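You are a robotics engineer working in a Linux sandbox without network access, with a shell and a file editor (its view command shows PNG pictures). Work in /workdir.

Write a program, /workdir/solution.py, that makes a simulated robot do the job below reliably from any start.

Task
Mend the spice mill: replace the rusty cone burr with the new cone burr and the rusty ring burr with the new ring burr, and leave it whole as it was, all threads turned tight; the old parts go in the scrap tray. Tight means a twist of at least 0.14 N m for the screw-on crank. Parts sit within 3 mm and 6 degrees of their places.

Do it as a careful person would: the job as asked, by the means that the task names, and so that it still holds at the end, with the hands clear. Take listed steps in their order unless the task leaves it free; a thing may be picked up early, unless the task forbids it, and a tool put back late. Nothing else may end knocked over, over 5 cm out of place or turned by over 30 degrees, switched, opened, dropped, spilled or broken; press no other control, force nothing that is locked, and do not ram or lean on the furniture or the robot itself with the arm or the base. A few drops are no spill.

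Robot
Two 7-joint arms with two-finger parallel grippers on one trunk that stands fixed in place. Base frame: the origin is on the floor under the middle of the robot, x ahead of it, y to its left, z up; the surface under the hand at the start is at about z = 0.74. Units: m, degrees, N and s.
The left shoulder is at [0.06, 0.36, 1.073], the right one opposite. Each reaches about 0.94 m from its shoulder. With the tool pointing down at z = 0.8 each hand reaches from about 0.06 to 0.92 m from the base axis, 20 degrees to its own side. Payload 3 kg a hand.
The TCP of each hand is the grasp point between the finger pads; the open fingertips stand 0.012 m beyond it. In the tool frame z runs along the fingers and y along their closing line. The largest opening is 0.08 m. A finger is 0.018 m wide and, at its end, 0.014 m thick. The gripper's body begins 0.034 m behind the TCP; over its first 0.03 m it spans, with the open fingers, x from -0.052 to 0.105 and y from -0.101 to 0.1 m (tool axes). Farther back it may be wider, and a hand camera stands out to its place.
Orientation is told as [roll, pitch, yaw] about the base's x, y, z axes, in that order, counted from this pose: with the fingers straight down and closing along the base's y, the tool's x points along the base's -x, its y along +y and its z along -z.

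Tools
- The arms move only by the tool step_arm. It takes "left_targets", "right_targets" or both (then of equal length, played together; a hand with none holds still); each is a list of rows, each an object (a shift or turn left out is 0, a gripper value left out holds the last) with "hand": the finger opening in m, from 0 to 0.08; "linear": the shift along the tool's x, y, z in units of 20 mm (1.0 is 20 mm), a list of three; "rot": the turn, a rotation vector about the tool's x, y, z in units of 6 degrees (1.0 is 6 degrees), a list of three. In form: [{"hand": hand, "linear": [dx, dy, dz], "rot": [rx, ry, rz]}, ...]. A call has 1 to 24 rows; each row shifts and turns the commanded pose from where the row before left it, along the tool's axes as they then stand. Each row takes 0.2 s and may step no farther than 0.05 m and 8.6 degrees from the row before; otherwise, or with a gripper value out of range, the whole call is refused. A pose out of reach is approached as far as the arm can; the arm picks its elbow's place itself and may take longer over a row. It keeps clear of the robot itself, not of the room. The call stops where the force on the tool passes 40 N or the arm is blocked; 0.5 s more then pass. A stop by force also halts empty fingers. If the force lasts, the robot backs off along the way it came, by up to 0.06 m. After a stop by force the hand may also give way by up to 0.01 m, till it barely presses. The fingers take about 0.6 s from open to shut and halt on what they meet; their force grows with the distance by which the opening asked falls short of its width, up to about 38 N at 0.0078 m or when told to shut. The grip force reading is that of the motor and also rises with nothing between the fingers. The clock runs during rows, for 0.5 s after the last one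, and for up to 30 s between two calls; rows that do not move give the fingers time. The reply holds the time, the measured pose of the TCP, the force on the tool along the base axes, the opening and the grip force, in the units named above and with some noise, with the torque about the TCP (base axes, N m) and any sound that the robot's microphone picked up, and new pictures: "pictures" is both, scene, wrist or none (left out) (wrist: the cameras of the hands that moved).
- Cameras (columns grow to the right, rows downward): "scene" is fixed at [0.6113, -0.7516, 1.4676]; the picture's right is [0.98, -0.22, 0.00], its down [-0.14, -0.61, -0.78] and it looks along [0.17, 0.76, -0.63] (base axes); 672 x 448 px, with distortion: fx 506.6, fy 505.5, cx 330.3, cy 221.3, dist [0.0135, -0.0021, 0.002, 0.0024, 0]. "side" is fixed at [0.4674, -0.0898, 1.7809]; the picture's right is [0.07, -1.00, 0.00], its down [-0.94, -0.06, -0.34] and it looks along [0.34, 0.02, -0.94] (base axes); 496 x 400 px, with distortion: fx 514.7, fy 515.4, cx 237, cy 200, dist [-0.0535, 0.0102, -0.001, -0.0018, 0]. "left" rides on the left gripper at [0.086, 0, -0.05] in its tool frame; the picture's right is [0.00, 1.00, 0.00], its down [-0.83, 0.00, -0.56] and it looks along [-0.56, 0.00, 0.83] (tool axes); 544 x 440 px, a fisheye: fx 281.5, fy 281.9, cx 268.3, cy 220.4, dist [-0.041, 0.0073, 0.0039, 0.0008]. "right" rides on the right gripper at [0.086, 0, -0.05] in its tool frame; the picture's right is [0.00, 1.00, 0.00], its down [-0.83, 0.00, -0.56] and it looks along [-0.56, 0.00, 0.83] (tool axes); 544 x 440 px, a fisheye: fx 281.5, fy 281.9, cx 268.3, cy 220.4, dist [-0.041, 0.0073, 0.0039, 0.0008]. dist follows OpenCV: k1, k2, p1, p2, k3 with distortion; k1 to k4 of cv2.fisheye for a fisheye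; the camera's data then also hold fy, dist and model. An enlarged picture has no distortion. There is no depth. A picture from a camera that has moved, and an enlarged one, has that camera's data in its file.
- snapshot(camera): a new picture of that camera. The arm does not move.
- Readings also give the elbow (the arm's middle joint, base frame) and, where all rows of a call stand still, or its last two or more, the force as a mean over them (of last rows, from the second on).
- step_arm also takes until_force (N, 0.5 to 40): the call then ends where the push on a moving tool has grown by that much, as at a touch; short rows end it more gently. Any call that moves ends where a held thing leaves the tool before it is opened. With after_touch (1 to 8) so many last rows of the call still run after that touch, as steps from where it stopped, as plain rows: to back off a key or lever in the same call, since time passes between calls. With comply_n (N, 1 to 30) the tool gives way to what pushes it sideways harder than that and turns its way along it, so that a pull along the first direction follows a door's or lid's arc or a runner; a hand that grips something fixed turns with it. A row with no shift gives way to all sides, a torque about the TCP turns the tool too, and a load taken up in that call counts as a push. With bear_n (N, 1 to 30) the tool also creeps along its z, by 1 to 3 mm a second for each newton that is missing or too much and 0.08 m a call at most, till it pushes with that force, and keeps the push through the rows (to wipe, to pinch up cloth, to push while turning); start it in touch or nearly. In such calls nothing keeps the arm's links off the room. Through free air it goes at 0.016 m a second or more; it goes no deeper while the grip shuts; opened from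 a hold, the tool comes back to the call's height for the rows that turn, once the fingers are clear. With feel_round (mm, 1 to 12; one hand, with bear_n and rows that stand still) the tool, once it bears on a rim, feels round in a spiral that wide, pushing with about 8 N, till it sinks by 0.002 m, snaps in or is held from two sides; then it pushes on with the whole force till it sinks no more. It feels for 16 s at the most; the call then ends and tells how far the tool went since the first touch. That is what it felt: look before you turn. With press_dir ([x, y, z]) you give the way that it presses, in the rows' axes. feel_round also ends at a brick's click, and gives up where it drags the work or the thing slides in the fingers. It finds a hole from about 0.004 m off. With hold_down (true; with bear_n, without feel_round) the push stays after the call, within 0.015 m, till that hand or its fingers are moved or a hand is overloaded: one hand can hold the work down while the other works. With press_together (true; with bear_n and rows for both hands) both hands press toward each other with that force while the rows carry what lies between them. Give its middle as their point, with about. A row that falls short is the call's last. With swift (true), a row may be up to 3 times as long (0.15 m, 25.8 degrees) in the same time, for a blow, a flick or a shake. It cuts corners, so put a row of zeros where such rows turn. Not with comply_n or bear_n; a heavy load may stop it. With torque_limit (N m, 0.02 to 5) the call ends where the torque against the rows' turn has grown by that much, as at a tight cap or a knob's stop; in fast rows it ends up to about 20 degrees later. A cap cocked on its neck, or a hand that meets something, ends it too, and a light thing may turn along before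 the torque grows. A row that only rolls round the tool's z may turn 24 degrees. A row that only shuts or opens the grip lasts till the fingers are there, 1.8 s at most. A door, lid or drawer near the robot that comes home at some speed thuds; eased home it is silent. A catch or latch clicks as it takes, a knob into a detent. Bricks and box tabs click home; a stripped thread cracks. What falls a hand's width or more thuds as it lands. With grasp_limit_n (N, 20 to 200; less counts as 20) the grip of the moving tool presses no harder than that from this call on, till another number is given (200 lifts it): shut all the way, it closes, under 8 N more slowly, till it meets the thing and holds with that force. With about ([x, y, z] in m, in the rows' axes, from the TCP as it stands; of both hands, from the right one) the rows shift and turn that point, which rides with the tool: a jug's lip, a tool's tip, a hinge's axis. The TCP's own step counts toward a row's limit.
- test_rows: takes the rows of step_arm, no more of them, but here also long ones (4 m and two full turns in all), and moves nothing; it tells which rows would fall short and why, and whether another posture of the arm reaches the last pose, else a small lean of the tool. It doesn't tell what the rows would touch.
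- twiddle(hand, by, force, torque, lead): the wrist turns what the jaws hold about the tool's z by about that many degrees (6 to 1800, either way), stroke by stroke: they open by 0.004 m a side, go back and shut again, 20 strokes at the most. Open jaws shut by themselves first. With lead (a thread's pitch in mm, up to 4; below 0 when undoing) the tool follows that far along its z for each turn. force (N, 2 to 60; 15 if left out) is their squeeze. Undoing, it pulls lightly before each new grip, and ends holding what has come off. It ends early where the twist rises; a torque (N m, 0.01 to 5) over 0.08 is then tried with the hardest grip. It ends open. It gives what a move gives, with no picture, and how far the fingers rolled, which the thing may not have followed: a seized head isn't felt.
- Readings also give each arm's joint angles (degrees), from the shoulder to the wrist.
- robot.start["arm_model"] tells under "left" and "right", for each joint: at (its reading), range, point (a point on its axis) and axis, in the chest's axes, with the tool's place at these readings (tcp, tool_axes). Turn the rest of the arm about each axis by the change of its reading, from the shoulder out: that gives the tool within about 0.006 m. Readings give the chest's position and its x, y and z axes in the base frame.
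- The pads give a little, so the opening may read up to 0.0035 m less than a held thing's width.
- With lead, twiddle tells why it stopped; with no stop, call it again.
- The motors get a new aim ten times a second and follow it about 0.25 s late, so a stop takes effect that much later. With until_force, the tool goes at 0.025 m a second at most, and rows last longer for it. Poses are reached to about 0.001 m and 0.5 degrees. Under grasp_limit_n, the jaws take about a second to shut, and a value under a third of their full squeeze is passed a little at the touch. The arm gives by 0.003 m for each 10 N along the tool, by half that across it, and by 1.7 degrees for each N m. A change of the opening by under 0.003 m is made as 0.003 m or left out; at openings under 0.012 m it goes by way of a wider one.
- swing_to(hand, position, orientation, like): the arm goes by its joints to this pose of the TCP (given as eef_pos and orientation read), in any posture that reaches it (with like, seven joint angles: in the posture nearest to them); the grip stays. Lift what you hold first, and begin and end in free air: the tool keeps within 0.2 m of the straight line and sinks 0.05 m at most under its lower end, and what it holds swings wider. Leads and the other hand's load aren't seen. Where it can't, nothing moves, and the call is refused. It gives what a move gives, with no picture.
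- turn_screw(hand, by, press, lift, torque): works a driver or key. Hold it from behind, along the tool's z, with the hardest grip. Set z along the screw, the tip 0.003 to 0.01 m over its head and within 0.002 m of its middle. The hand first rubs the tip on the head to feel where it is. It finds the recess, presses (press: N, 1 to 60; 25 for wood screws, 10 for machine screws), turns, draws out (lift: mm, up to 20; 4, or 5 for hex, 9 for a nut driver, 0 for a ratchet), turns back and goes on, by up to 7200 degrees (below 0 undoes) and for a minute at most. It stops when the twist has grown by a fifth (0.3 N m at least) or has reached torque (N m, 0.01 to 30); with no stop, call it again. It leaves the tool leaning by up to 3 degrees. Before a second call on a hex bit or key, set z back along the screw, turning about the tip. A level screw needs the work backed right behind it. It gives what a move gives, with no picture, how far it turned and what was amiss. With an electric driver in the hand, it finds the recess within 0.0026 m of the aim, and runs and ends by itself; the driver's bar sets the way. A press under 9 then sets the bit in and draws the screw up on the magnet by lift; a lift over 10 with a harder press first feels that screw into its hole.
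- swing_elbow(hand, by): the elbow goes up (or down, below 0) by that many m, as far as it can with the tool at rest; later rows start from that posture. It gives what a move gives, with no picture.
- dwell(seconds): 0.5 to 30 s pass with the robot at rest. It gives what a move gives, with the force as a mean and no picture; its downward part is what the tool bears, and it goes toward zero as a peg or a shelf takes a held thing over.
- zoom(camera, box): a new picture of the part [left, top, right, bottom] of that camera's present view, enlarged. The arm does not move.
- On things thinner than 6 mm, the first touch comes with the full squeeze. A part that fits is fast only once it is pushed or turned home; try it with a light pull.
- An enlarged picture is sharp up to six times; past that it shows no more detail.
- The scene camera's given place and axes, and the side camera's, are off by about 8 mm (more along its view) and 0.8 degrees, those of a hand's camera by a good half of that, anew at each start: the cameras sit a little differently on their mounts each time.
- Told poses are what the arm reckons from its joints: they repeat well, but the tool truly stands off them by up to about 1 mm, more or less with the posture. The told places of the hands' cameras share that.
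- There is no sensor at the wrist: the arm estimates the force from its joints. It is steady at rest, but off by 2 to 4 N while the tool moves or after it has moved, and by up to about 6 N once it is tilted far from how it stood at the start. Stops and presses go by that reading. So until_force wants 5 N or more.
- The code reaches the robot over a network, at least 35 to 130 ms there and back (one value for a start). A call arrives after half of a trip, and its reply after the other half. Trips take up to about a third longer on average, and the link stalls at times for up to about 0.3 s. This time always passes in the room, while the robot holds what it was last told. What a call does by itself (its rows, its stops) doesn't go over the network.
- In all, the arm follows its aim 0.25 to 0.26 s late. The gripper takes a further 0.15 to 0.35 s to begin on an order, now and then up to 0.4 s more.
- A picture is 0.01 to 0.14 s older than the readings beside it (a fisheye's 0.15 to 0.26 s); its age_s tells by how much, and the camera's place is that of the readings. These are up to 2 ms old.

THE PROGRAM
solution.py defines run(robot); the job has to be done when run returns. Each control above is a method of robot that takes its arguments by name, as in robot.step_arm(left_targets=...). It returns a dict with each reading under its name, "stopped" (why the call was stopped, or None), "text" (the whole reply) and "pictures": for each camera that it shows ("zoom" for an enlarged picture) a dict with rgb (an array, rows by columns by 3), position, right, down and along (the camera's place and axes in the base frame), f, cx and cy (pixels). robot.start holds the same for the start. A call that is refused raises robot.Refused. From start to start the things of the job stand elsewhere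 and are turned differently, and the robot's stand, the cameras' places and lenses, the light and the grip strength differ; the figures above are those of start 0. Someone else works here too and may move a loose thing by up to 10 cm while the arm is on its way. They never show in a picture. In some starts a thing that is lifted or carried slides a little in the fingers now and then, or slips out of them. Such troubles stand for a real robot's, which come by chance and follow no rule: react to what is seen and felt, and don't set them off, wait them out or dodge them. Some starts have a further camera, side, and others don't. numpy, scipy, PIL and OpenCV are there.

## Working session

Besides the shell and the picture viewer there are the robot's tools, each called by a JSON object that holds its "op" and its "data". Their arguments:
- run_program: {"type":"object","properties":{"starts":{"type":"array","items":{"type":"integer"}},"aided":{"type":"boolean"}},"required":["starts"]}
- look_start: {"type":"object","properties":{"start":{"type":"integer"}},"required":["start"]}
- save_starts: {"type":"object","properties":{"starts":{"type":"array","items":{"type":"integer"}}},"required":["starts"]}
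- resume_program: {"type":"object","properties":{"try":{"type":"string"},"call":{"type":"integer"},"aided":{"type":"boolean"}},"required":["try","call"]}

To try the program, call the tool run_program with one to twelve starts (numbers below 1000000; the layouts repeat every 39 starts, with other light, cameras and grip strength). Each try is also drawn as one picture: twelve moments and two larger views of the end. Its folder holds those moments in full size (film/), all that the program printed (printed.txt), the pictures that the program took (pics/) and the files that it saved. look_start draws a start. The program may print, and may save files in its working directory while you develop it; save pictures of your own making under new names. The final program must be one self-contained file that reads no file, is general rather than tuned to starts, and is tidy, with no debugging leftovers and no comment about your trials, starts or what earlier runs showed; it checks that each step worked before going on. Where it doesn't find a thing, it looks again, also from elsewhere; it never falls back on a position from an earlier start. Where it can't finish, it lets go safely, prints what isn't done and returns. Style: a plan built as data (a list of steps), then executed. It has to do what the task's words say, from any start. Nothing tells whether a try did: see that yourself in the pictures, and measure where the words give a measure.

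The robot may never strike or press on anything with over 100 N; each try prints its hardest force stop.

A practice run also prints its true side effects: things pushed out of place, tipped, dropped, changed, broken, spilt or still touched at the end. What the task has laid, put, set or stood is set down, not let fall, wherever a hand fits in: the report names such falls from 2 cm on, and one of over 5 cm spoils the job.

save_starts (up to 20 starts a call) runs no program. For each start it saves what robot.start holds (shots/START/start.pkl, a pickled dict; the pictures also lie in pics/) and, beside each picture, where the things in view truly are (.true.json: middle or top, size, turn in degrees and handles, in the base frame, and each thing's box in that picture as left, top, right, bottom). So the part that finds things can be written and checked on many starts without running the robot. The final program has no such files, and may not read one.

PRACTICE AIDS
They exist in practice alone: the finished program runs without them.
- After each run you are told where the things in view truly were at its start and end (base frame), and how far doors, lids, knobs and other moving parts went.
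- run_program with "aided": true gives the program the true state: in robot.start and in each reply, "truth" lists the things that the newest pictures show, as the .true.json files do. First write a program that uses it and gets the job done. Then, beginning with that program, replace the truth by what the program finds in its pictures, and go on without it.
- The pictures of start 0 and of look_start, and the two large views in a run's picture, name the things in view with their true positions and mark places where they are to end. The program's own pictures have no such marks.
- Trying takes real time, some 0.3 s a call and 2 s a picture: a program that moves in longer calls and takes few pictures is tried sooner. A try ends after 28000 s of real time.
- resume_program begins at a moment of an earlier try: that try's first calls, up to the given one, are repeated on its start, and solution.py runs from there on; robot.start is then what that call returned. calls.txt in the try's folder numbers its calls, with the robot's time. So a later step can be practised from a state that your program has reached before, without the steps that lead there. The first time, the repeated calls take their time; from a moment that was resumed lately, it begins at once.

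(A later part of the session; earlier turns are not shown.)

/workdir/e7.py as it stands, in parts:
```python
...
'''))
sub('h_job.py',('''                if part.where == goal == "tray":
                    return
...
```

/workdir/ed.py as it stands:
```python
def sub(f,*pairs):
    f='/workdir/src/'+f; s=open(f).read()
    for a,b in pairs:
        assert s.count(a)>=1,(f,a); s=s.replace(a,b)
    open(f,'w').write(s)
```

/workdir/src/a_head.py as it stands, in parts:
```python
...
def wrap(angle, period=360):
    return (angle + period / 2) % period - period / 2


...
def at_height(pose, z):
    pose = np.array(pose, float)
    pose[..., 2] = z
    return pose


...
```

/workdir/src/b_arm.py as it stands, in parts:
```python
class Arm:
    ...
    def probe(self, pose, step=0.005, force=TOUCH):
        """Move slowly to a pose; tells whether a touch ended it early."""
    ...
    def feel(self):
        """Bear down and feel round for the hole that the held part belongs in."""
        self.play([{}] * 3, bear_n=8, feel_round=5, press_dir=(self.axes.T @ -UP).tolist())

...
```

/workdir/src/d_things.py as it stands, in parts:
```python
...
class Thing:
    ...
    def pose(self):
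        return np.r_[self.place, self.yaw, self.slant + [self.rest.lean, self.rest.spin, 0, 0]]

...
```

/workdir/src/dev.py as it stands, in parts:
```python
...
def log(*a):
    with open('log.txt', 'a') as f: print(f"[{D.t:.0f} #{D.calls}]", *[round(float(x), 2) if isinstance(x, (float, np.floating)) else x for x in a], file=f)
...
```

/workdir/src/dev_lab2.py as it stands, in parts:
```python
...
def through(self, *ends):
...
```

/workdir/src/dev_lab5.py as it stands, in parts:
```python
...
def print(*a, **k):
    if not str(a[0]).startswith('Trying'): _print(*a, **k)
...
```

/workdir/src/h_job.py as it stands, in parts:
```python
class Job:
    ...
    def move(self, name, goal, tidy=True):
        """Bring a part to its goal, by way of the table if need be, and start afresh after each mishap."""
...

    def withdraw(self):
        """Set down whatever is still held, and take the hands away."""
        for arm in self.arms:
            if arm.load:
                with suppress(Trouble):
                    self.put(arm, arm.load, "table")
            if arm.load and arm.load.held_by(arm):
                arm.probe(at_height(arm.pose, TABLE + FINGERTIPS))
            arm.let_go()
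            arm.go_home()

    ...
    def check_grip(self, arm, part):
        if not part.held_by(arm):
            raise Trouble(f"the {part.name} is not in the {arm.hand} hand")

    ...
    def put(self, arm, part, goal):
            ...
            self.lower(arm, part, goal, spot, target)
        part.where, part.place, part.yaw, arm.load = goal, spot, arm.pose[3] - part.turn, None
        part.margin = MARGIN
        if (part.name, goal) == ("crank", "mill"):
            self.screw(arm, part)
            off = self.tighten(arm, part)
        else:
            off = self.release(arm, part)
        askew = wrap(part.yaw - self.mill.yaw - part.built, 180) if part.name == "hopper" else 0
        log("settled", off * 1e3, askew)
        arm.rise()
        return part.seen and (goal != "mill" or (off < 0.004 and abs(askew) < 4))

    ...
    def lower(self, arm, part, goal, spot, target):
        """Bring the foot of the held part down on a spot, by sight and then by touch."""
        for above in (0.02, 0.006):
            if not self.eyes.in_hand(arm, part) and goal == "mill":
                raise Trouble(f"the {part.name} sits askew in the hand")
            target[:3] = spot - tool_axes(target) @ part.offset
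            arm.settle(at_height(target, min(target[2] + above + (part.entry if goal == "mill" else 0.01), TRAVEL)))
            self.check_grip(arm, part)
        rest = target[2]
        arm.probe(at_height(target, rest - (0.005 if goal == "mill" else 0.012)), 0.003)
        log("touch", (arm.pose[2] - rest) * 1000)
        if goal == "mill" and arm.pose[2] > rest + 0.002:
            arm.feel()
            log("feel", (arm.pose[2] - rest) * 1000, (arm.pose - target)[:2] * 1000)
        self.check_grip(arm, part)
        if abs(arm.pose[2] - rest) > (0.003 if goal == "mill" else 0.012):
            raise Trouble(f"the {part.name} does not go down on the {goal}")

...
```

```bash
cd /workdir && cat src/a_head.py && sed -n 1,60p src/d_things.py && cat mkfinal.py src/dev.py src/dev_resume.py
```

```text
"""Mend the spice mill: take it apart, swap both burrs, and build it up again.

Everything is found with the hand cameras, which are first calibrated on the hopper's rim.
A hand pose is [x, y, z, yaw, tilt] of the middle of the pads; a positive tilt raises the camera.
Lengths are in metres and angles in degrees.
"""
from collections import namedtuple
from contextlib import suppress

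import cv2
import numpy as np
from scipy.optimize import least_squares
from scipy.spatial.transform import Rotation

PLAN = [
    ("survey",),
    ("find", "mill"),
    ("calibrate", "left"),
    ("calibrate", "right"),
    ("find", "tray", "new ring", "new cone"),
    ("move", "crank", "table"),
    ("move", "hopper", "table"),
    ("move", "rusty ring", "tray"),
    ("move", "rusty cone", "tray"),
    ("move", "new cone", "mill"),
    ("move", "new ring", "mill"),
    ("move", "hopper", "mill"),
    ("move", "crank", "mill"),
    ("withdraw",),
]

TABLE = 0.74
TRAVEL = TABLE + 0.26       # height at which a hand and its load clear everything
PLATE = TABLE + 0.088       # top plate of the mill
SHAFT = TABLE + 0.168       # tip of the shaft
SPOKES = TABLE + 0.15       # top of the hopper's rim and spokes
HUB = TABLE + 0.156         # top of the hopper's hub, where the tight crank sits
TRAY_FLOOR = TABLE + 0.004
RIM_HEIGHT = 0.0545         # of the hopper's rim over its foot
KNOB = 0.063                # from the crank's hub to its knob
PITCH, TURNS = 0.00125, 6   # of the crank's thread
TWIST = 0.45                # most that the crank is twisted with, in N m; the fingers slip at about as much
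STROKE = 270                # a whole number of the flutes in the crank's hub
LEAN = 45                   # tilt that keeps the palm off the shaft while a burr is held
TOUCH = 7                   # force that counts as a touch, in N
MARGIN = 0.002              # least gap between the things and the balls that generously cover the hand
PAD = 0.003                 # from the TCP to the middle of the pads
FINGERTIPS = 0.0135         # height of the pads at which the fingertips just clear a surface
GRAZING = 0.1               # sine of the angle under which a face counts as seen edge-on
SEEN = 0.3                  # share of an outline that has to show where a thing is expected
FOUND = 0.42                # the same, where it is searched for
FAINT = 0.35                # the same, in the tray, against which rust hardly shows
SURE = 0.6                  # the same, to look no further
TOLL = 0.1                  # taken off the share where a part is supposed to be propped up
LOOKOUTS = [("right", [0.45, -0.32, TABLE + 0.42, 0, -8]), ("left", [0.45, 0.22, TABLE + 0.42, 0, -8]),
            ("right", [0.62, -0.2, TABLE + 0.36, 30, 25]), ("left", [0.62, 0.1, TABLE + 0.36, -30, 25]),
            ("right", [0.55, -0.3, TABLE + 0.3, 90, 0]), ("left", [0.55, 0.2, TABLE + 0.3, -90, 0]),
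            ("right", [0.48, -0.42, TABLE + 0.34, 0, 35]), ("left", [0.48, 0.32, TABLE + 0.34, 0, 35]),
            ("right", [0.72, -0.3, TABLE + 0.3, 110, 10]), ("left", [0.72, 0.22, TABLE + 0.3, -110, 10]),
            ("right", [0.5, -0.06, TABLE + 0.34, 20, 35])]
# turn from the arm's heading, tilt, height of the hand, shift to its side
CALIBRATION_VIEWS = [(0, 0, TRAVEL + 0.12, 0), (0, 0, TRAVEL, 0.05), (80, 0, TRAVEL, -0.04),
                     (160, 0, TRAVEL + 0.02, 0), (170, LEAN, TRAVEL, 0.04), (100, LEAN, TRAVEL + 0.04, -0.03)]
UP = np.array([0.0, 0.0, 1.0])


class Trouble(Exception):
    """A step did not work as planned."""


class Hopeless(Exception):
    """Trying again would not help."""


class Blocked(Trouble):
    """There is no way to take a part."""


class Moved(Trouble):
    """A thing was seen, but not quite where it was expected."""


def wrap(angle, period=360):
    return (angle + period / 2) % period - period / 2


def rotation(yaw, tilt=0.0):
    """Rotation matrices for a tilt about y followed by a turn about z."""
    angles = np.stack(np.broadcast_arrays(yaw, tilt), -1)
    matrices = Rotation.from_euler("ZY", angles.reshape(-1, 2), degrees=True).as_matrix()
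    return matrices.reshape(angles.shape[:-1] + (3, 3))


def attitude(poses):
    """Rotation matrices for poses [x, y, z, yaw, lean, spin, tip about x, tip about y] of things."""
    tips = Rotation.from_rotvec(poses[..., 6:] @ np.eye(2, 3), degrees=True)
    return (tips * Rotation.from_euler("ZYZ", poses[..., 3:6], degrees=True)).as_matrix()


def tool_axes(pose):
    return rotation(pose[..., 3], pose[..., 4]) * [-1, 1, -1]


def apart(one, other):
    """Distance on the table between points or poses."""
    return np.linalg.norm(np.asarray(one)[..., :2] - np.asarray(other)[..., :2], axis=-1)


def at_height(pose, z):
    pose = np.array(pose, float)
    pose[..., 2] = z
    return pose


def grid(*axes):
    return np.stack(np.meshgrid(*axes, indexing="ij"), -1).reshape(-1, len(axes))


def between(start, end, step=0.04, turn=8.0):
    """Evenly spaced poses that lead from start (left out) to end."""
    change = end - start
    count = max(np.linalg.norm(change[..., :3], axis=-1).max() / step,
                np.linalg.norm(change[..., 3:], axis=-1).max() / turn, 1)
    return list(np.linspace(start, end, int(np.ceil(count)) + 1)[1:])


# height of the pads along the part; opening; yaws from the part's and tilts of the hand;
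# whether tilting the hand up (1) or down (-1) rights the part; how good a way it is; how far above the axis it is
Grip = namedtuple("Grip", "height opening turns tilts righting worth lift", defaults=[0.0])
# a way to rest: height of the foot, tilt of the axis along the yaw, turn about the axis; how far the tilt may vary
Rest = namedtuple("Rest", "rise lean spin outline grips play", defaults=[0])
ANY_TURN, ANY_TILT = np.arange(0, 360, 10), [0, -22, 25, 45]


class Thing:
    """Something on the table; place is the middle of its foot."""

    def __init__(self, name, where, rounds, details=(), fallen=(), other_turns=ANY_TURN, **measures):
        self.name, self.where, self.seen, self.loose = name, where, where == "mill", bool(fallen)
        self.doubts, self.tried = [], []    # places and grasps that were tried since it was last taken up
        self.cramped = []                   # places where it lay and could not be stood up
        self.margin, self.goal = MARGIN, where
        self.place, self.yaw, self.rounds = None, 0.0, np.vstack(rounds)
        self.slant = np.zeros(4)            # lean, spin and tips beyond those of its rest, if it is propped up
        self.astray = False                 # whether it was lost and has not been taken up since
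        self.hangs = []                     # ways in which it can hang askew on the shaft
        self.__dict__.update(measures)
        grips = [Grip(self.hold, self.opening, self.turns, [self.tilt], 0, 0.25),
                 Grip(self.hold, self.opening, other_turns, [0, -22, 22], 0, 0.15),
                 Grip(self.hold, self.width + 0.009, other_turns, [0], 0, 0.02)] if self.loose else []
        self.rest = Rest(0, 0, 0, np.vstack([*rounds, *details]), grips)
        self.rests = [self.rest, *fallen]

    def size(self):
        return np.hypot(self.radius, self.height / 2)

    def fallen(self):
        return self.rest.lean != 0 or self.slant.any()

    def disturb(self):
        """Note that it may have been shifted."""
        self.seen, self.doubts = False, []

    def held_by(self, arm):
        return abs(arm.width - self.width) < 0.003 or (self.fallen() and 0.008 < arm.width < 0.062)

    def pose(self):
        return np.r_[self.place, self.yaw, self.slant + [self.rest.lean, self.rest.spin, 0, 0]]

    def point(self, height):
        """The point of its axis that far from its foot."""
        return self.place + attitude(self.pose()) @ UP * height

    def middle(self):
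        return self.point(self.height / 2)

    def grasps(self, grip):
        """The hand poses of a grip, with the fingertips clear of what it rests on."""
        point = self.point(grip.height)
        level = self.place[2] + np.min(self.rest.outline[:, :3] @ attitude(self.pose())[2])
        point[2] = max(point[2] + grip.lift, level + 0.0145)
        return np.array([[*point, self.yaw + turn, tilt + grip.righting * self.slant[0]]
                         for turn in grip.turns for tilt in grip.tilts])

"""Builds solution.py without the practice log, and lists unused names and long lines."""
import ast, re, collections
parts = "a_head b_arm c_view d_shapes d_things e_room f_eyes g_plan h_job".split()
text = "".join(open(f"/workdir/src/{p}.py").read() for p in parts)
text = "".join(l for l in text.splitlines(True) if not re.match(r"\s*(if share > 0.35: )?log\(", l))
text = text.rstrip("\n") + "\n"
assert not re.search(r"(?<![\w.])(log|truth)\(", text)
open("/workdir/solution.py", "w").write(text)
tree = ast.parse(text)
words = collections.Counter(re.findall(r"[A-Za-z_]\w*", text))
for node in ast.walk(tree):
    if isinstance(node, (ast.FunctionDef, ast.ClassDef)) and words[node.name] < 2 and node.name != "run":
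        print("unused def", node.name)
    if isinstance(node, ast.FunctionDef):
        stored = {n.id for n in ast.walk(node) if isinstance(n, ast.Name) and isinstance(n.ctx, ast.Store)}
        stored |= {a.arg for a in node.args.args}
        loaded = {n.id for n in ast.walk(node) if isinstance(n, ast.Name) and isinstance(n.ctx, ast.Load)}
        for name in stored - loaded - {"_", "self"}: print("unused local", node.name, name)
    if isinstance(node, ast.Name) and isinstance(node.ctx, ast.Store) and words[node.id] < 2: print("unused", node.id)
    if isinstance(node, ast.Attribute) and isinstance(node.ctx, ast.Store) and words[node.attr] < 2: print("unused attr", node.attr)
for i, l in enumerate(text.splitlines(), 1):
    if len(l) > 120: print("long", i, len(l), l.strip())
print(len(text.splitlines()), "lines")


np.set_printoptions(precision=3, suppress=True, linewidth=200)
NAMES = {"mill": "spice mill", "tray": "scrap", "crank": "screw-on crank", "hopper": "hopper", "rusty ring": "rusty ring burr",
         "rusty cone": "rusty cone burr", "new ring": "new ring burr", "new cone": "new cone burr"}
class D: t = 0; calls = 0; fresh = {}
def log(*a):
    with open('log.txt', 'a') as f: print(f"[{D.t:.0f} #{D.calls}]", *[round(float(x), 2) if isinstance(x, (float, np.floating)) else x for x in a], file=f)
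class Spy:
    def __init__(s, robot):
        s.robot = robot; s.start = robot.start; s.Refused = robot.Refused; s.note(robot.start)
    def note(s, r):
        D.t = r.get('time', D.t)
        if 'truth' in r and r.get('pictures'): D.fresh = {t['name']: t for t in r['truth']}
        return r
    def __getattr__(s, name):
        def call(**k):
            r = s.note(getattr(s.robot, name)(**k)); D.calls += name != 'test_rows'
            if r.get('stopped') and 'as much as was asked' not in r['stopped'] and 'torque grew' not in r['stopped']: log('STOP', name, r['stopped'][:90])
            if 'heard' in r.get('text', ''): log('HEARD', r['text'][r['text'].find('heard'):].split('\n')[0])
            return r
        return call
def truth(thing, pose):
    t = D.fresh.get(NAMES[thing.name])
    if t is None: return ()
    if thing.name == 'tray': return 'err', (pose[:2] - t['top'][:2]) * 1e3
    c = np.array(t['centre']); yaw = t['yaw']
    if thing.name == 'mill': c = c - rotation(yaw) @ [0, -0.003, 0]
    if thing.name == 'crank': c = c - rotation(yaw + 90) @ [0.0305, 0, 0]
    if t['tilt'] > 12: return 'truth', t['centre'], t['tilt'], yaw
    return 'err', (pose[:3] - [*c[:2], t['foot_top_z'][0]]) * 1e3, 'tilt', t['tilt']
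_run = run
def run(robot):
    _run(Spy(robot))
import pickle
PLAN[:] = [("survey",), ("setup",), ("move", "rusty cone", "tray"), ("withdraw",)]
def setup(self):
    T = self.things; hopper = T['hopper']
    for name, where, place in (('mill', 'table', [0.619, -0.169, TABLE]), ('new cone', 'table', [0.787, -0.155, TABLE]), ('new ring', 'table', [0.695, -0.356, TABLE]),
                               ('crank', 'table', [0.563, -0.55, TABLE]), ('rusty ring', 'tray', [0.795, 0.203, TRAY_FLOOR]), ('hopper', 'table', [0.485, 0.07, TABLE])):
        T[name].where, T[name].place, T[name].seen = where, np.array(place), True
    T['rusty cone'].where, T['rusty cone'].place, T['rusty cone'].seen = 'table', np.array([0.586, 0.036, TABLE]), False
    T['tray'].place, T['tray'].yaw, T['tray'].seen = np.array([0.751, 0.208, TABLE]), -6, True
    self.find('hopper'); hopper.astray = False; hopper.built = 0
    arm = self.arms[1]; mill = self.mill.place; hopper.seat = TABLE
    self.eyes.calibrate(arm, self.rim_sightings(arm)); self.mill.place = mill; self.mill.yaw = 2
    self.arms[0].mount[0] = 1e-6
    self.find('tray')
Job.setup = setup
def run(robot):
    spy = Spy(robot); first = pickle.load(open('/workdir/shots/29/start.pkl', 'rb'))
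    now = robot.step_arm(left_targets=[{}], right_targets=[{}], pictures='wrist')
    spy.start = {**first, **now, 'pictures': {**first['pictures'], **now['pictures']}}
    _run(spy)
_transfer = Planner.transfer
def transfer(self, part):
    if D.t > 2000: raise Hopeless('lab time is up')
    return _transfer(self, part)
Planner.transfer = transfer
```

```bash
cd /workdir && diff -r src src_v8_bak | grep -v "^Only" | head; python3 - <<'E'
from ed import sub
sub('h_job.py',
("""        arm.probe(at_height(target, rest - (0.005 if goal == "mill" else 0.012)), 0.003)
        log("touch", (arm.pose[2] - rest) * 1000)
        if goal == "mill" and arm.pose[2] > rest + 0.002:
            arm.feel()
            log("feel", (arm.pose[2] - rest) * 1000, (arm.pose - target)[:2] * 1000)
        self.check_grip(arm, part)
""","""        for retries in range(2 if (part.name, goal) == ("crank", "mill") else 0, -1, -1):
            arm.probe(at_height(target, rest - (0.005 if goal == "mill" else 0.012)), 0.003)
            log("touch", (arm.pose[2] - rest) * 1000)
            if goal != "mill" or arm.pose[2] < rest + 0.002:
                break
            arm.feel()
            log("feel", (arm.pose[2] - rest) * 1000, (arm.pose - target)[:2] * 1000)
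            if retries:     # the thread starts true only if the crank comes straight down on it
                target[:2] = arm.pose[:2]
                arm.through(at_height(target, rest + part.entry + 0.006))
        self.check_grip(arm, part)
"""),
("""    def withdraw(self):
""","""    def true_up(self, name):
        \"\"\"Screw a part on afresh if it has come tight at another angle than it had at first.\"\"\"
        part = self.things[name]
        for _ in range(2):
            if abs(self.askew(part)) > 6:
                self.move(name, "table")
                self.move(name, "mill")
        if abs(self.askew(part)) > 6:
            print(f"The {name} is tight, but {abs(self.askew(part)):.0f} degrees from where it stood.")

    def askew(self, part):
        \"\"\"How far a mounted part is turned from the way it first sat on the mill.\"\"\"
        return wrap(part.yaw - self.mill.yaw - part.built, part.period)

    def withdraw(self):
"""),
("""        askew = wrap(part.yaw - self.mill.yaw - part.built, 180) if part.name == "hopper" else 0
""","""        askew = self.askew(part) if part.name == "hopper" else 0
"""))
sub('a_head.py',("""    ("move", "crank", "mill"),
""","""    ("move", "crank", "mill"),
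    ("true_up", "crank"),
"""))
E
./mk; grep -n "def fit" -A22 src/f_eyes.py | head -70
```

```text
1475 ../solution.py
23:    def fit(self, view, thing, rest, place, reach, most=180):
24-        """The best pose of a thing within reach of a place and turned by at most so much, and its share."""
25-        step = np.clip(thing.radius / 14, 0.002, 0.003 if thing.loose else 0.005)
26-        step += 0.001 * (rest.lean % 180 != 0)
27-        depth = 0 if view.arm.mount.any() else step
28-        turn = most if rest.lean % 180 else 0 if rest.lean else thing.period / 2
29-        pose = np.array([*place, thing.yaw, rest.lean, rest.spin, 0, 0])
30-        if rest.play:
31-            return view.fit(rest.outline, pose, [reach, reach, 0.012, turn, rest.play], 0.006)
32-        pose, share = view.fit(self.outline(thing, rest), pose, [reach, reach, depth, turn], step)
33-        topples = rest.lean % 180 == 0 and thing.height > 2 * thing.radius
34-        if thing.astray and not topples and SEEN / 2 < share < SURE:
35-            propped, better = self.fit_propped(view, thing, rest, pose)
36-            if better - TOLL > share:
37-                return propped, better - TOLL
38-        return pose, share
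39-
40:    def fit_propped(self, view, part, rest, pose, doubt=0.0):
41-        """The best pose near a given one of a part that leans on something, and its share."""
42-        step = 0.12 * np.linalg.norm(rest.outline[:, :3], axis=1).max()
43-        sight_line, axes = view.frame()[0] - pose[:3], attitude(pose)
44-        pivots = [UP, rotation(pose[3])[:, 1], axes[:, 2], *np.eye(2, 3)]
45-        moves = np.eye(8)
46-        moves[2, :3] = sight_line / sight_line[2]
47-        moves[3:, :3] = np.radians(np.cross(axes @ rest.outline[:, :3].mean(0), pivots))
48-        turns = [14, 28, 28 * (rest.spin != 0)] if abs(rest.lean + 90) < 60 else [7 * (part.period > 0), 0, 0, 28, 28]
49-        return view.fit(rest.outline, pose, [2 * step, 2 * step, step, *turns], step, moves, doubt)
50-
51-    def mistaken(self, view, part, pose):
52-        """Whether a likeness of a part is on the leaflet, behind the mill, or in the colour of the part's twin."""
53-        axes = attitude(pose)
54-        sight_line = np.linspace(pose[:3] + axes @ UP * part.height / 2, view.frame()[0], 60)
55-        if not self.table.lookup(self.table.to_tall, pose) or not block_gap(sight_line, *self.mill.blocks()[1]).min():
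56-            return True
57-        if part.period:
58-            return False
59-        redness = view.redness(pose[:3] + part.core[:, :3] @ axes.T)
60-        log("red", part.name, redness)
61-        return redness < 0.2 if part.name.startswith("rusty") else redness > 0.33
62-
```

{"op": "run_program", "data": {"starts": [30,31,35,38,53,89]}}

```text
start 30: the program ran to its end; ended at 678 s after 453 calls; force stops 0; side effects: none; picture: runs/064_start30/film.png
truly, at the start (base frame, m): spice mill middle [0.763, -0.082, 0.824], turned -153.0 degrees; new cone burr middle [0.592, -0.18, 0.761], turned 157.0 degrees; new ring burr middle [0.738, -0.248, 0.752], turned 116.0 degrees; hopper middle [0.765, -0.085, 0.865], turned -153.0 degrees; screw-on crank middle [0.779, -0.112, 0.915], turned -153.0 degrees; rusty cone burr middle [0.765, -0.085, 0.849], turned -153.0 degrees; rusty ring burr middle [0.765, -0.085, 0.84], turned -153.0 degrees; scrap top [0.725, 0.17, 0.744], turned -90.0 degrees
truly, at the end (base frame, m): spice mill middle [0.764, -0.082, 0.824], turned -153.0 degrees; new cone burr middle [0.766, -0.084, 0.849], turned 167.0 degrees; new ring burr middle [0.765, -0.085, 0.84], turned 117.0 degrees; hopper middle [0.764, -0.084, 0.865], turned -154.0 degrees; screw-on crank middle [0.778, -0.112, 0.915], turned -155.0 degrees; rusty cone burr middle [0.677, 0.144, 0.765], turned -24.0 degrees; rusty ring burr middle [0.726, 0.187, 0.756], turned -163.0 degrees; scrap top [0.725, 0.17, 0.744], turned -90.0 degrees
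The mill is mended.

start 31: the program ran to its end; ended at 1071 s after 624 calls; force stops 0; side effects: none; picture: runs/064_start31/film.png
truly, at the start (base frame, m): spice mill middle [0.445, -0.048, 0.824], turned -31.0 degrees; new cone burr middle [0.664, -0.11, 0.761], turned 13.0 degrees; new ring burr middle [0.652, -0.229, 0.752], turned 72.0 degrees; hopper middle [0.446, -0.045, 0.865], turned -31.0 degrees; screw-on crank middle [0.462, -0.019, 0.915], turned -31.0 degrees; rusty cone burr middle [0.446, -0.045, 0.849], turned -31.0 degrees; rusty ring burr middle [0.446, -0.045, 0.84], turned -31.0 degrees; scrap top [0.575, 0.27, 0.744], turned -90.0 degrees; scrap tray middle [0.575, 0.27, 0.752], turned -90.0 degrees
truly, at the end (base frame, m): spice mill middle [0.445, -0.048, 0.824], turned -31.0 degrees; new cone burr middle [0.446, -0.045, 0.849], turned 23.0 degrees; new ring burr middle [0.446, -0.046, 0.84], turned 102.0 degrees; hopper middle [0.446, -0.046, 0.865], turned 147.0 degrees; screw-on crank middle [0.462, -0.02, 0.915], turned -32.0 degrees; rusty cone burr middle [0.63, 0.295, 0.765], turned 8.0 degrees; rusty ring burr middle [0.579, 0.251, 0.756], turned -112.0 degrees; scrap top [0.58, 0.27, 0.744], turned -91.0 degrees; scrap tray middle [0.58, 0.27, 0.752], turned -91.0 degrees
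Trying again: the left arm was stopped: stopped in row 5 (left hand): the held thing left the tool; the commanded pose is now the measured one.
Trying again: the left arm was stopped: stopped in row 15 (left hand): the held thing left the tool; the commanded pose is now the measured one.
The mill is mended.

start 35: the program ran to its end; ended at 667 s after 448 calls; force stops 0; side effects: none; picture: runs/064_start35/film.png
truly, at the start (base frame, m): spice mill middle [0.478, -0.168, 0.824], turned -84.0 degrees; new cone burr middle [0.63, -0.165, 0.761], turned -143.0 degrees; new ring burr middle [0.536, -0.295, 0.752], turned 76.0 degrees; hopper middle [0.481, -0.168, 0.865], turned -84.0 degrees; screw-on crank middle [0.511, -0.165, 0.915], turned -84.0 degrees; rusty cone burr middle [0.481, -0.168, 0.849], turned -84.0 degrees; rusty ring burr middle [0.481, -0.168, 0.84], turned -84.0 degrees; scrap top [0.575, 0.17, 0.744], turned -90.0 degrees
truly, at the end (base frame, m): spice mill middle [0.478, -0.168, 0.824], turned -84.0 degrees; new cone burr middle [0.482, -0.168, 0.849], turned -142.0 degrees; new ring burr middle [0.481, -0.168, 0.84], turned 76.0 degrees; hopper middle [0.482, -0.168, 0.865], turned -84.0 degrees; screw-on crank middle [0.511, -0.166, 0.915], turned -86.0 degrees; rusty cone burr middle [0.624, 0.197, 0.765], turned -57.0 degrees; rusty ring burr middle [0.574, 0.152, 0.756], turned -163.0 degrees; scrap top [0.575, 0.17, 0.744], turned -90.0 degrees; scrap tray middle [0.575, 0.17, 0.752], turned -90.0 degrees
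The mill is mended.

start 38: the program ran to its end; ended at 692 s after 450 calls; force stops 0; side effects: none; picture: runs/064_start38/film.png
truly, at the start (base frame, m): spice mill middle [0.48, -0.084, 0.824], turned -63.0 degrees; new cone burr middle [0.714, -0.094, 0.761], turned 93.0 degrees; new ring burr middle [0.702, -0.202, 0.752], turned 174.0 degrees; hopper middle [0.482, -0.083, 0.865], turned -63.0 degrees; screw-on crank middle [0.509, -0.069, 0.915], turned -63.0 degrees; rusty cone burr middle [0.482, -0.083, 0.849], turned -63.0 degrees; rusty ring burr middle [0.482, -0.083, 0.84], turned -63.0 degrees; scrap top [0.625, 0.27, 0.744], turned -90.0 degrees
truly, at the end (base frame, m): spice mill middle [0.48, -0.084, 0.824], turned -63.0 degrees; new cone burr middle [0.482, -0.082, 0.849], turned 93.0 degrees; new ring burr middle [0.483, -0.082, 0.84], turned 174.0 degrees; hopper middle [0.483, -0.082, 0.865], turned -64.0 degrees; screw-on crank middle [0.51, -0.07, 0.915], turned -64.0 degrees; rusty cone burr middle [0.675, 0.297, 0.765], turned -24.0 degrees; rusty ring burr middle [0.625, 0.251, 0.756], turned -142.0 degrees; scrap top [0.625, 0.27, 0.744], turned -90.0 degrees; scrap tray middle [0.625, 0.27, 0.752], turned -90.0 degrees
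The mill is mended.

start 53: the program ran to its end; ended at 2132 s after 1504 calls; force stops 2, the hardest at 40 N; side effects: none; picture: runs/064_start53/film.png
truly, at the start (base frame, m): spice mill middle [0.769, 0.029, 0.824], turned -41.0 degrees; new cone burr middle [0.593, 0.006, 0.761], turned 124.0 degrees; new ring burr middle [0.789, -0.175, 0.752], turned 25.0 degrees; hopper middle [0.771, 0.031, 0.865], turned -41.0 degrees; screw-on crank middle [0.791, 0.055, 0.915], turned -41.0 degrees; rusty cone burr middle [0.771, 0.031, 0.849], turned -41.0 degrees; rusty ring burr middle [0.771, 0.031, 0.84], turned -41.0 degrees; scrap top [0.725, 0.27, 0.744], turned -90.0 degrees
truly, at the end (base frame, m): spice mill middle [0.766, 0.03, 0.824], turned -40.0 degrees; new cone burr middle [0.768, 0.033, 0.849], turned 123.0 degrees; new ring burr middle [0.767, 0.033, 0.84], turned 55.0 degrees; hopper middle [0.767, 0.033, 0.865], turned -40.0 degrees; screw-on crank middle [0.788, 0.055, 0.915], turned -41.0 degrees; rusty cone burr middle [0.678, 0.296, 0.765], turned 39.0 degrees; rusty ring burr middle [0.726, 0.287, 0.756], turned -41.0 degrees; scrap top [0.725, 0.27, 0.744], turned -90.0 degrees
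Trying again: the hopper does not come off.
Trying again: the hopper does not come off.
Trying again: the hopper does not come off.
Trying again: the hopper is not in the left hand.
Trying again: the hopper is not in the left hand.
Trying again: the hopper is not in the left hand.
Trying again: the hopper is not in the left hand.
Trying again: the hopper does not come off.
Trying again: the hopper does not come off.
Trying again: the hopper does not come off.
Trying again: the hopper does not come off.
Trying again: the hopper does not come off.
Trying again: the hopper does not come off.
Trying again: the hopper does not come off.
Trying again: the hopper is not in the left hand.
Trying again: the hopper does not come off.
Trying again: the left arm was stopped: stopped in row 5 (left hand): the held thing left the tool; the commanded pose is now the measured one.
Trying again: the hopper does not come off.
Trying again: the hopper does not come off.
Trying again: the hopper does not come off.
Trying again: the left arm was stopped: stopped in row 2 (left hand): the held thing left the tool; the commanded pose is now the measured one.
Trying again: the left arm was stopped: stopped in row 2 (left hand): the held thing left the tool; the commanded pose is now the measured one.
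Trying again: the hopper is not in the left hand.
Trying again: the hopper does not come off.
Trying again: the hopper does not come off.
Trying again: the hopper does not come off.
Trying again: the hopper does not come off.
Trying again: the hopper is not in the left hand.
Trying again: the hopper does not come off.
Trying again: the left hand does not reach its place.
Trying again: the left hand does not reach its place.
The mill is mended.

start 89: the program ran to its end; ended at 1041 s after 685 calls; force stops 0; side effects: none; picture: runs/064_start89/film.png
truly, at the start (base frame, m): spice mill middle [0.532, 0.027, 0.824], turned -138.0 degrees; new cone burr middle [0.579, -0.119, 0.761], turned -67.0 degrees; new ring burr middle [0.478, -0.266, 0.752], turned 7.0 degrees; hopper middle [0.534, 0.025, 0.865], turned -138.0 degrees; screw-on crank middle [0.555, 0.002, 0.915], turned -138.0 degrees; rusty cone burr middle [0.534, 0.025, 0.849], turned -138.0 degrees; rusty ring burr middle [0.534, 0.025, 0.84], turned -138.0 degrees; scrap top [0.575, 0.27, 0.744], turned -90.0 degrees; scrap tray middle [0.575, 0.27, 0.752], turned -90.0 degrees
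truly, at the end (base frame, m): spice mill middle [0.532, 0.027, 0.824], turned -138.0 degrees; new cone burr middle [0.535, 0.025, 0.849], turned 177.0 degrees; new ring burr middle [0.535, 0.025, 0.84], turned 7.0 degrees; hopper middle [0.535, 0.024, 0.865], turned -139.0 degrees; screw-on crank middle [0.554, 0.002, 0.915], turned -140.0 degrees; rusty cone burr middle [0.624, 0.243, 0.765], turned 155.0 degrees; rusty ring burr middle [0.575, 0.288, 0.756], turned -58.0 degrees; scrap top [0.575, 0.27, 0.744], turned -90.0 degrees; scrap tray middle [0.575, 0.27, 0.752], turned -90.0 degrees
Trying again: the right arm was stopped: stopped in row 8 (right hand): the held thing left the tool; the commanded pose is now the measured one.
Trying again: the right arm was stopped: stopped in row 6 (right hand): the held thing left the tool; the commanded pose is now the measured one.
Trying again: the right arm was stopped: stopped in row 9 (right hand): the held thing left the tool; the commanded pose is now the measured one.
Trying again: the right arm was stopped: stopped in row 8 (right hand): the held thing left the tool; the commanded pose is now the measured one.
The mill is mended.
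```

```bash
cd /workdir && grep -h "feel\|tighten" runs/064_*/log.txt | cut -c1-90 | head -60; sed 's/  */ /g; s/\[ /[/g; s/ \]/]/g' runs/064_start53/log.txt | grep -v "\] \(red\|rim\|stroke\|calibrate\|pull\|find \)" | cut -c1-190 | sed -n 20,130p
```

```text
[450 #284] feel 0.32 [-1.685 -0.186]
[643 #399] tighten -30.16 5.09
[654 #408] tighten -7.19 -2.1
[666 #418] tighten 0.92 -1.18
[1038 #555] tighten -28.96 5.44
[1050 #564] tighten -6.34 -0.9
[1059 #571] tighten 0.02 -0.88
[637 #398] tighten -30.46 6.1
[647 #406] tighten -7.01 -0.9
[655 #413] tighten 0.04 -0.87
[658 #397] tighten -29.0 5.96
[671 #407] tighten -7.68 -1.73
[680 #414] tighten 0.13 -1.6
[1371 #953] tighten -29.21 4.59
[1384 #963] tighten -116.93 -112.34
[1392 #970] tighten 0.18 -112.17
[1714 #1159] tighten -29.76 6.05
[1727 #1169] tighten -117.75 -111.7
[1738 #1178] tighten 110.48 -1.22
[1748 #1187] tighten -111.42 -112.64
[1759 #1196] tighten -157.2 90.16
[1767 #1203] tighten 157.54 -112.3
[1776 #1211] tighten 0.81 -111.49
[2092 #1398] tighten -29.51 6.58
[2104 #1408] tighten -110.74 -104.16
[2114 #1417] tighten 103.11 -1.05
[2122 #1424] tighten 0.16 -0.89
[1008 #605] tighten -29.08 4.03
[1018 #613] tighten -5.99 -1.96
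[1029 #622] tighten -0.44 -2.4
[218 #142] transfer hopper left [0.77 0.032 0.903 -40.498 0.] 0 1.0 table
[223 #145] sight mill 0.64 [0.14 0.333 0. 0.309 0. 0. 0. 0.]
[228 #149] sight hopper 0.72 [0. 0.056 0. -0.007 0. 0. 0. 0.]
[239 #157] TROUBLE the hopper does not come off
[243 #160] transfer hopper left [0.77 0.032 0.903 -40.505 0.] 0 1.0 table
[246 #163] sight mill 0.65 [-0.499 -0.581 0. -0.547 0. 0. 0. 0.]
[251 #167] sight hopper 0.66 [0.084 0.315 0. -0.528 0. 0. 0. 0.]
[263 #176] TROUBLE the hopper does not come off
[267 #179] transfer hopper left [0.77 0.032 0.903 -41.033 0.] 0 1.0 table
[270 #182] sight mill 0.67 [-0.093 -0.084 0. -0.003 0. 0. 0. 0.]
[273 #184] sight hopper 0.64 [0.056 -0.056 0. -14.138 0. 0. 0. 0.]
[286 #194] TROUBLE the hopper does not come off
[290 #197] transfer hopper left [0.77 0.032 0.903 -55.171 0.] 0 1.0 table
[294 #200] sight mill 0.67 [-0.156 -0.149 0. 0.082 0. 0. 0. 0.]
[299 #204] sight hopper 0.62 [-0.295 0.084 0. 2.534 0. 0. 0. 0.]
[308 #211] TROUBLE the hopper is not in the left hand
[313 #214] transfer hopper left [0.769 0.032 0.903 -52.636 0.] 0 1.0 table
[316 #217] sight mill 0.67 [-0.315 0. 0. 0.042 0. 0. 0. 0.]
[322 #221] sight hopper 0.6 [-0.14 -0.149 0. 0.007 0. 0. 0. 0.]
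[331 #229] STOP step_arm stopped in row 2 (left hand): the force on the tool passed its limit at 40 N (the readings
[332 #230] TROUBLE the hopper is not in the left hand
[336 #233] transfer hopper left [0.769 0.031 0.903 -52.629 0.] 0 1.0 table
[340 #236] sight mill 0.64 [1.053 0.333 0. 0.47 0. 0. 0. 0.]
[345 #240] sight hopper 0.65 [0. 0.24 0. 0.278 0. 0. 0. 0.]
[354 #246] TROUBLE the hopper is not in the left hand
[358 #249] transfer hopper left [0.77 0.032 0.903 -52.351 0.] 0 1.0 table
[361 #252] sight mill 0.66 [-0.765 0.084 0. -0.209 0. 0. 0. 0.]
[364 #254] sight hopper 0.68 [0.212 -0.156 0. -0.388 0. 0. 0. 0.]
[374 #262] STOP step_arm stopped in row 1 (left hand): the force on the tool passed its limit at 40 N (the readings
[376 #263] TROUBLE the hopper is not in the left hand
[380 #266] transfer hopper left [0.77 0.032 0.903 -52.739 0.] 0 1.0 table
[383 #269] sight mill 0.64 [-0.765 -0.555 0. -0.214 0. 0. 0. 0.]
[389 #273] sight hopper 0.68 [0.14 -0.14 0. 2.165 0. 0. 0. 0.]
[398 #280] TROUBLE the hopper does not come off
[402 #283] transfer hopper left [0.769 0.031 0.903 -50.574 0.] 0 1.0 table
[405 #286] sight mill 0.64 [1.119 0.525 0. 0.507 0. 0. 0. 0.]
[409 #289] sight hopper 0.6 [-0.499 0. 0. -0.116 0. 0. 0. 0.]
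[422 #299] TROUBLE the hopper does not come off
[426 #302] transfer hopper left [0.769 0.032 0.903 -50.69 0.] 0 1.0 table
[429 #305] sight mill 0.6 [-0.14 0.343 0. 0.252 0. 0. 0. 0.]
[434 #308] sight hopper 0.62 [-0.14 0.233 0. -14.121 0. 0. 0. 0.]
[444 #316] TROUBLE the hopper does not come off
[448 #319] transfer hopper left [0.769 0.033 0.903 -64.811 0.] 0 1.0 table
[452 #322] sight mill 0.68 [-0.588 -0.177 0. -0.304 0. 0. 0. 0.]
[455 #324] sight hopper 0.69 [0. -0.353 0. 11.86 0. 0. 0. 0.]
[467 #333] TROUBLE the hopper does not come off
[471 #336] transfer hopper left [0.769 0.032 0.903 -52.951 0.] 0 1.0 table
[474 #339] sight mill 0.67 [0.233 -0.408 0. -0.273 0. 0. 0. 0.]
[480 #343] sight hopper 0.61 [-0.212 0. 0. 13.892 0. 0. 0. 0.]
[493 #353] TROUBLE the hopper does not come off
[497 #356] transfer hopper left [0.769 0.032 0.903 -39.059 0.] 0 1.0 table
[500 #359] sight mill 0.64 [0.156 -0.056 0. 0.122 0. 0. 0. 0.]
[504 #362] sight hopper 0.67 [0. -0.233 0. 0.181 0. 0. 0. 0.]
[513 #368] TROUBLE the hopper does not come off
[517 #371] transfer hopper left [0.769 0.031 0.903 -38.878 0.] 0 1.0 table
[520 #374] sight mill 0.63 [-0.353 0.093 0. 0.072 0. 0. 0. 0.]
[523 #376] sight hopper 0.66 [-0.093 0.353 0. -13.872 0. 0. 0. 0.]
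[535 #385] TROUBLE the hopper does not come off
[539 #388] transfer hopper left [0.769 0.032 0.903 -52.75 0.] 0 1.0 table
[542 #391] sight mill 0.64 [0.24 0.581 0. 0.338 0. 0. 0. 0.]
[546 #393] sight hopper 0.69 [0. 0. 0. 15.153 0. 0. 0. 0.]
[556 #401] TROUBLE the hopper is not in the left hand
[560 #404] transfer hopper left [0.769 0.032 0.903 -217.596 0.] 0 1.0 table
[568 #408] sight mill 0.68 [1.447 -0.555 0. -1.116 0. 0. 0. 0.]
[574 #412] sight hopper 0.74 [-0.399 -0.093 0. 0.129 0. 0. 0. 0.]
[584 #420] TROUBLE the hopper does not come off
[589 #423] transfer hopper left [0.77 0.032 0.903 -37.468 0.] 0 1.0 table
[597 #427] sight mill 0.66 [-2.068 0.436 0. 0.628 0. 0. 0. 0.]
[600 #429] sight hopper 0.67 [-0.056 -0.233 0. 1.017 0. 0. 0. 0.]
[611 #437] STOP step_arm stopped in row 5 (left hand): the held thing left the tool; the commanded pose is now the 
[611 #437] TROUBLE the left arm was stopped: stopped in row 5 (left hand): the held thing left the tool; the commanded pose is now the measured one
[616 #444] found hopper mill 0.85 [0.77 0.033 0.834 -21.11 0. 0. 0. 0.]
[616 #444] transfer hopper left [0.77 0.033 0.903 -21.11 0.] 0 1.0 table
[624 #447] sight mill 0.65 [0.436 0.056 0. 0.67 0. 0. 0. 0.]
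[630 #451] sight hopper 0.64 [0.305 0.343 0. -0.367 0. 0. 0. 0.]
[643 #461] TROUBLE the hopper does not come off
[647 #464] transfer hopper left [0.769 0.033 0.903 -21.477 0.] 0 1.0 table
[650 #467] sight mill 0.65 [0.564 0. 0. -0.026 0. 0. 0. 0.]
[655 #471] sight hopper 0.68 [0. 0.295 0. 13.775 0. 0. 0. 0.]
[663 #477] TROUBLE the hopper does not come off
[668 #480] transfer hopper left [0.77 0.033 0.903 -7.701 0.] 0 1.0 table
[671 #483] sight mill 0.67 [-0.389 -1.128 0. -0.588 0. 0. 0. 0.]
[676 #487] sight hopper 0.68 [0.14 0.415 0. 0.129 0. 0. 0. 0.]
[684 #493] TROUBLE the hopper does not come off
[688 #496] transfer hopper left [0.769 0.032 0.903 -7.572 0.] 0 1.0 table
[691 #499] sight mill 0.69 [0.093 0.831 0. -0.224 0. 0. 0. 0.]
[697 #503] sight hopper 0.61 [-0.333 -0.315 0. -0.244 0. 0. 0. 0.]
[708 #511] put hopper table [0.485 -0.14 0.795 0. 0.]
[712 #513] inhand hopper 0.62 [0.221 0.679 -13.518] 0.09 w 0.02
[717 #517] inhand hopper 0.63 [-0.101 0.045 -13.51] 0.5 w 0.02
[724 #522] touch -0.41
[727 #525] sight hopper 0.76 [0.609 0.233 0. 0.861 0. 0. 0. 0.]
[727 #525] settled 0.65 42.04
[729 #526] transfer rusty ring left [0.769 0.032 0.85 80. 45.] 0 1.0 tray
[736 #529] sight mill 0.62 [0.969 0.249 0. 0.48 0. 0. 0. 0.]
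[741 #532] sight rusty ring 0.72 [-0.104 -0.104 0. 0. 0. 0. 0. 0.]
[754 #541] put rusty ring tray [0.724 0.287 0.766 80. 45.]
[758 #543] sight tray 0.54 [0.727 0.897 0. -0.369 0. 0. 0. 0.]
[758 #544] inhand rusty ring 0.77 [-0.504 0.463 -0.398] -0.27 w 0.04
[764 #548] inhand rusty ring 0.83 [0.027 0.266 -0.185] 0.07 w 0.04
[771 #553] touch -0.1
[774 #556] sight rusty ring 0.83 [0.658 -0.235 0. 0. 0. 0. 0. 0.]
[774 #556] settled 0.7 0
[776 #557] transfer rusty cone left [0.77 0.032 0.865 80. 45.] 0 1.0 tray
[782 #560] sight mill 0.77 [-0.14 -0.233 0. 0.034 0. 0. 0. 0.]
[788 #564] sight rusty cone 0.72 [-0.166 0. 0. 0. 0. 0. 0. 0.]
[804 #574] put rusty cone tray [0.677 0.297 0.781 160. 45.]
[808 #576] sight tray 0.5 [-0.785 0.72 0. 0.233 0. 0. 0. 0.]
[808 #577] inhand rusty cone 0.73 [-0.028 -0.058 -0.321] 0.0 w 0.02
[813 #580] inhand rusty cone 0.67 [0.107 -0.496 -0.259] -0.21 w 0.02
[818 #583] touch -0.18
```

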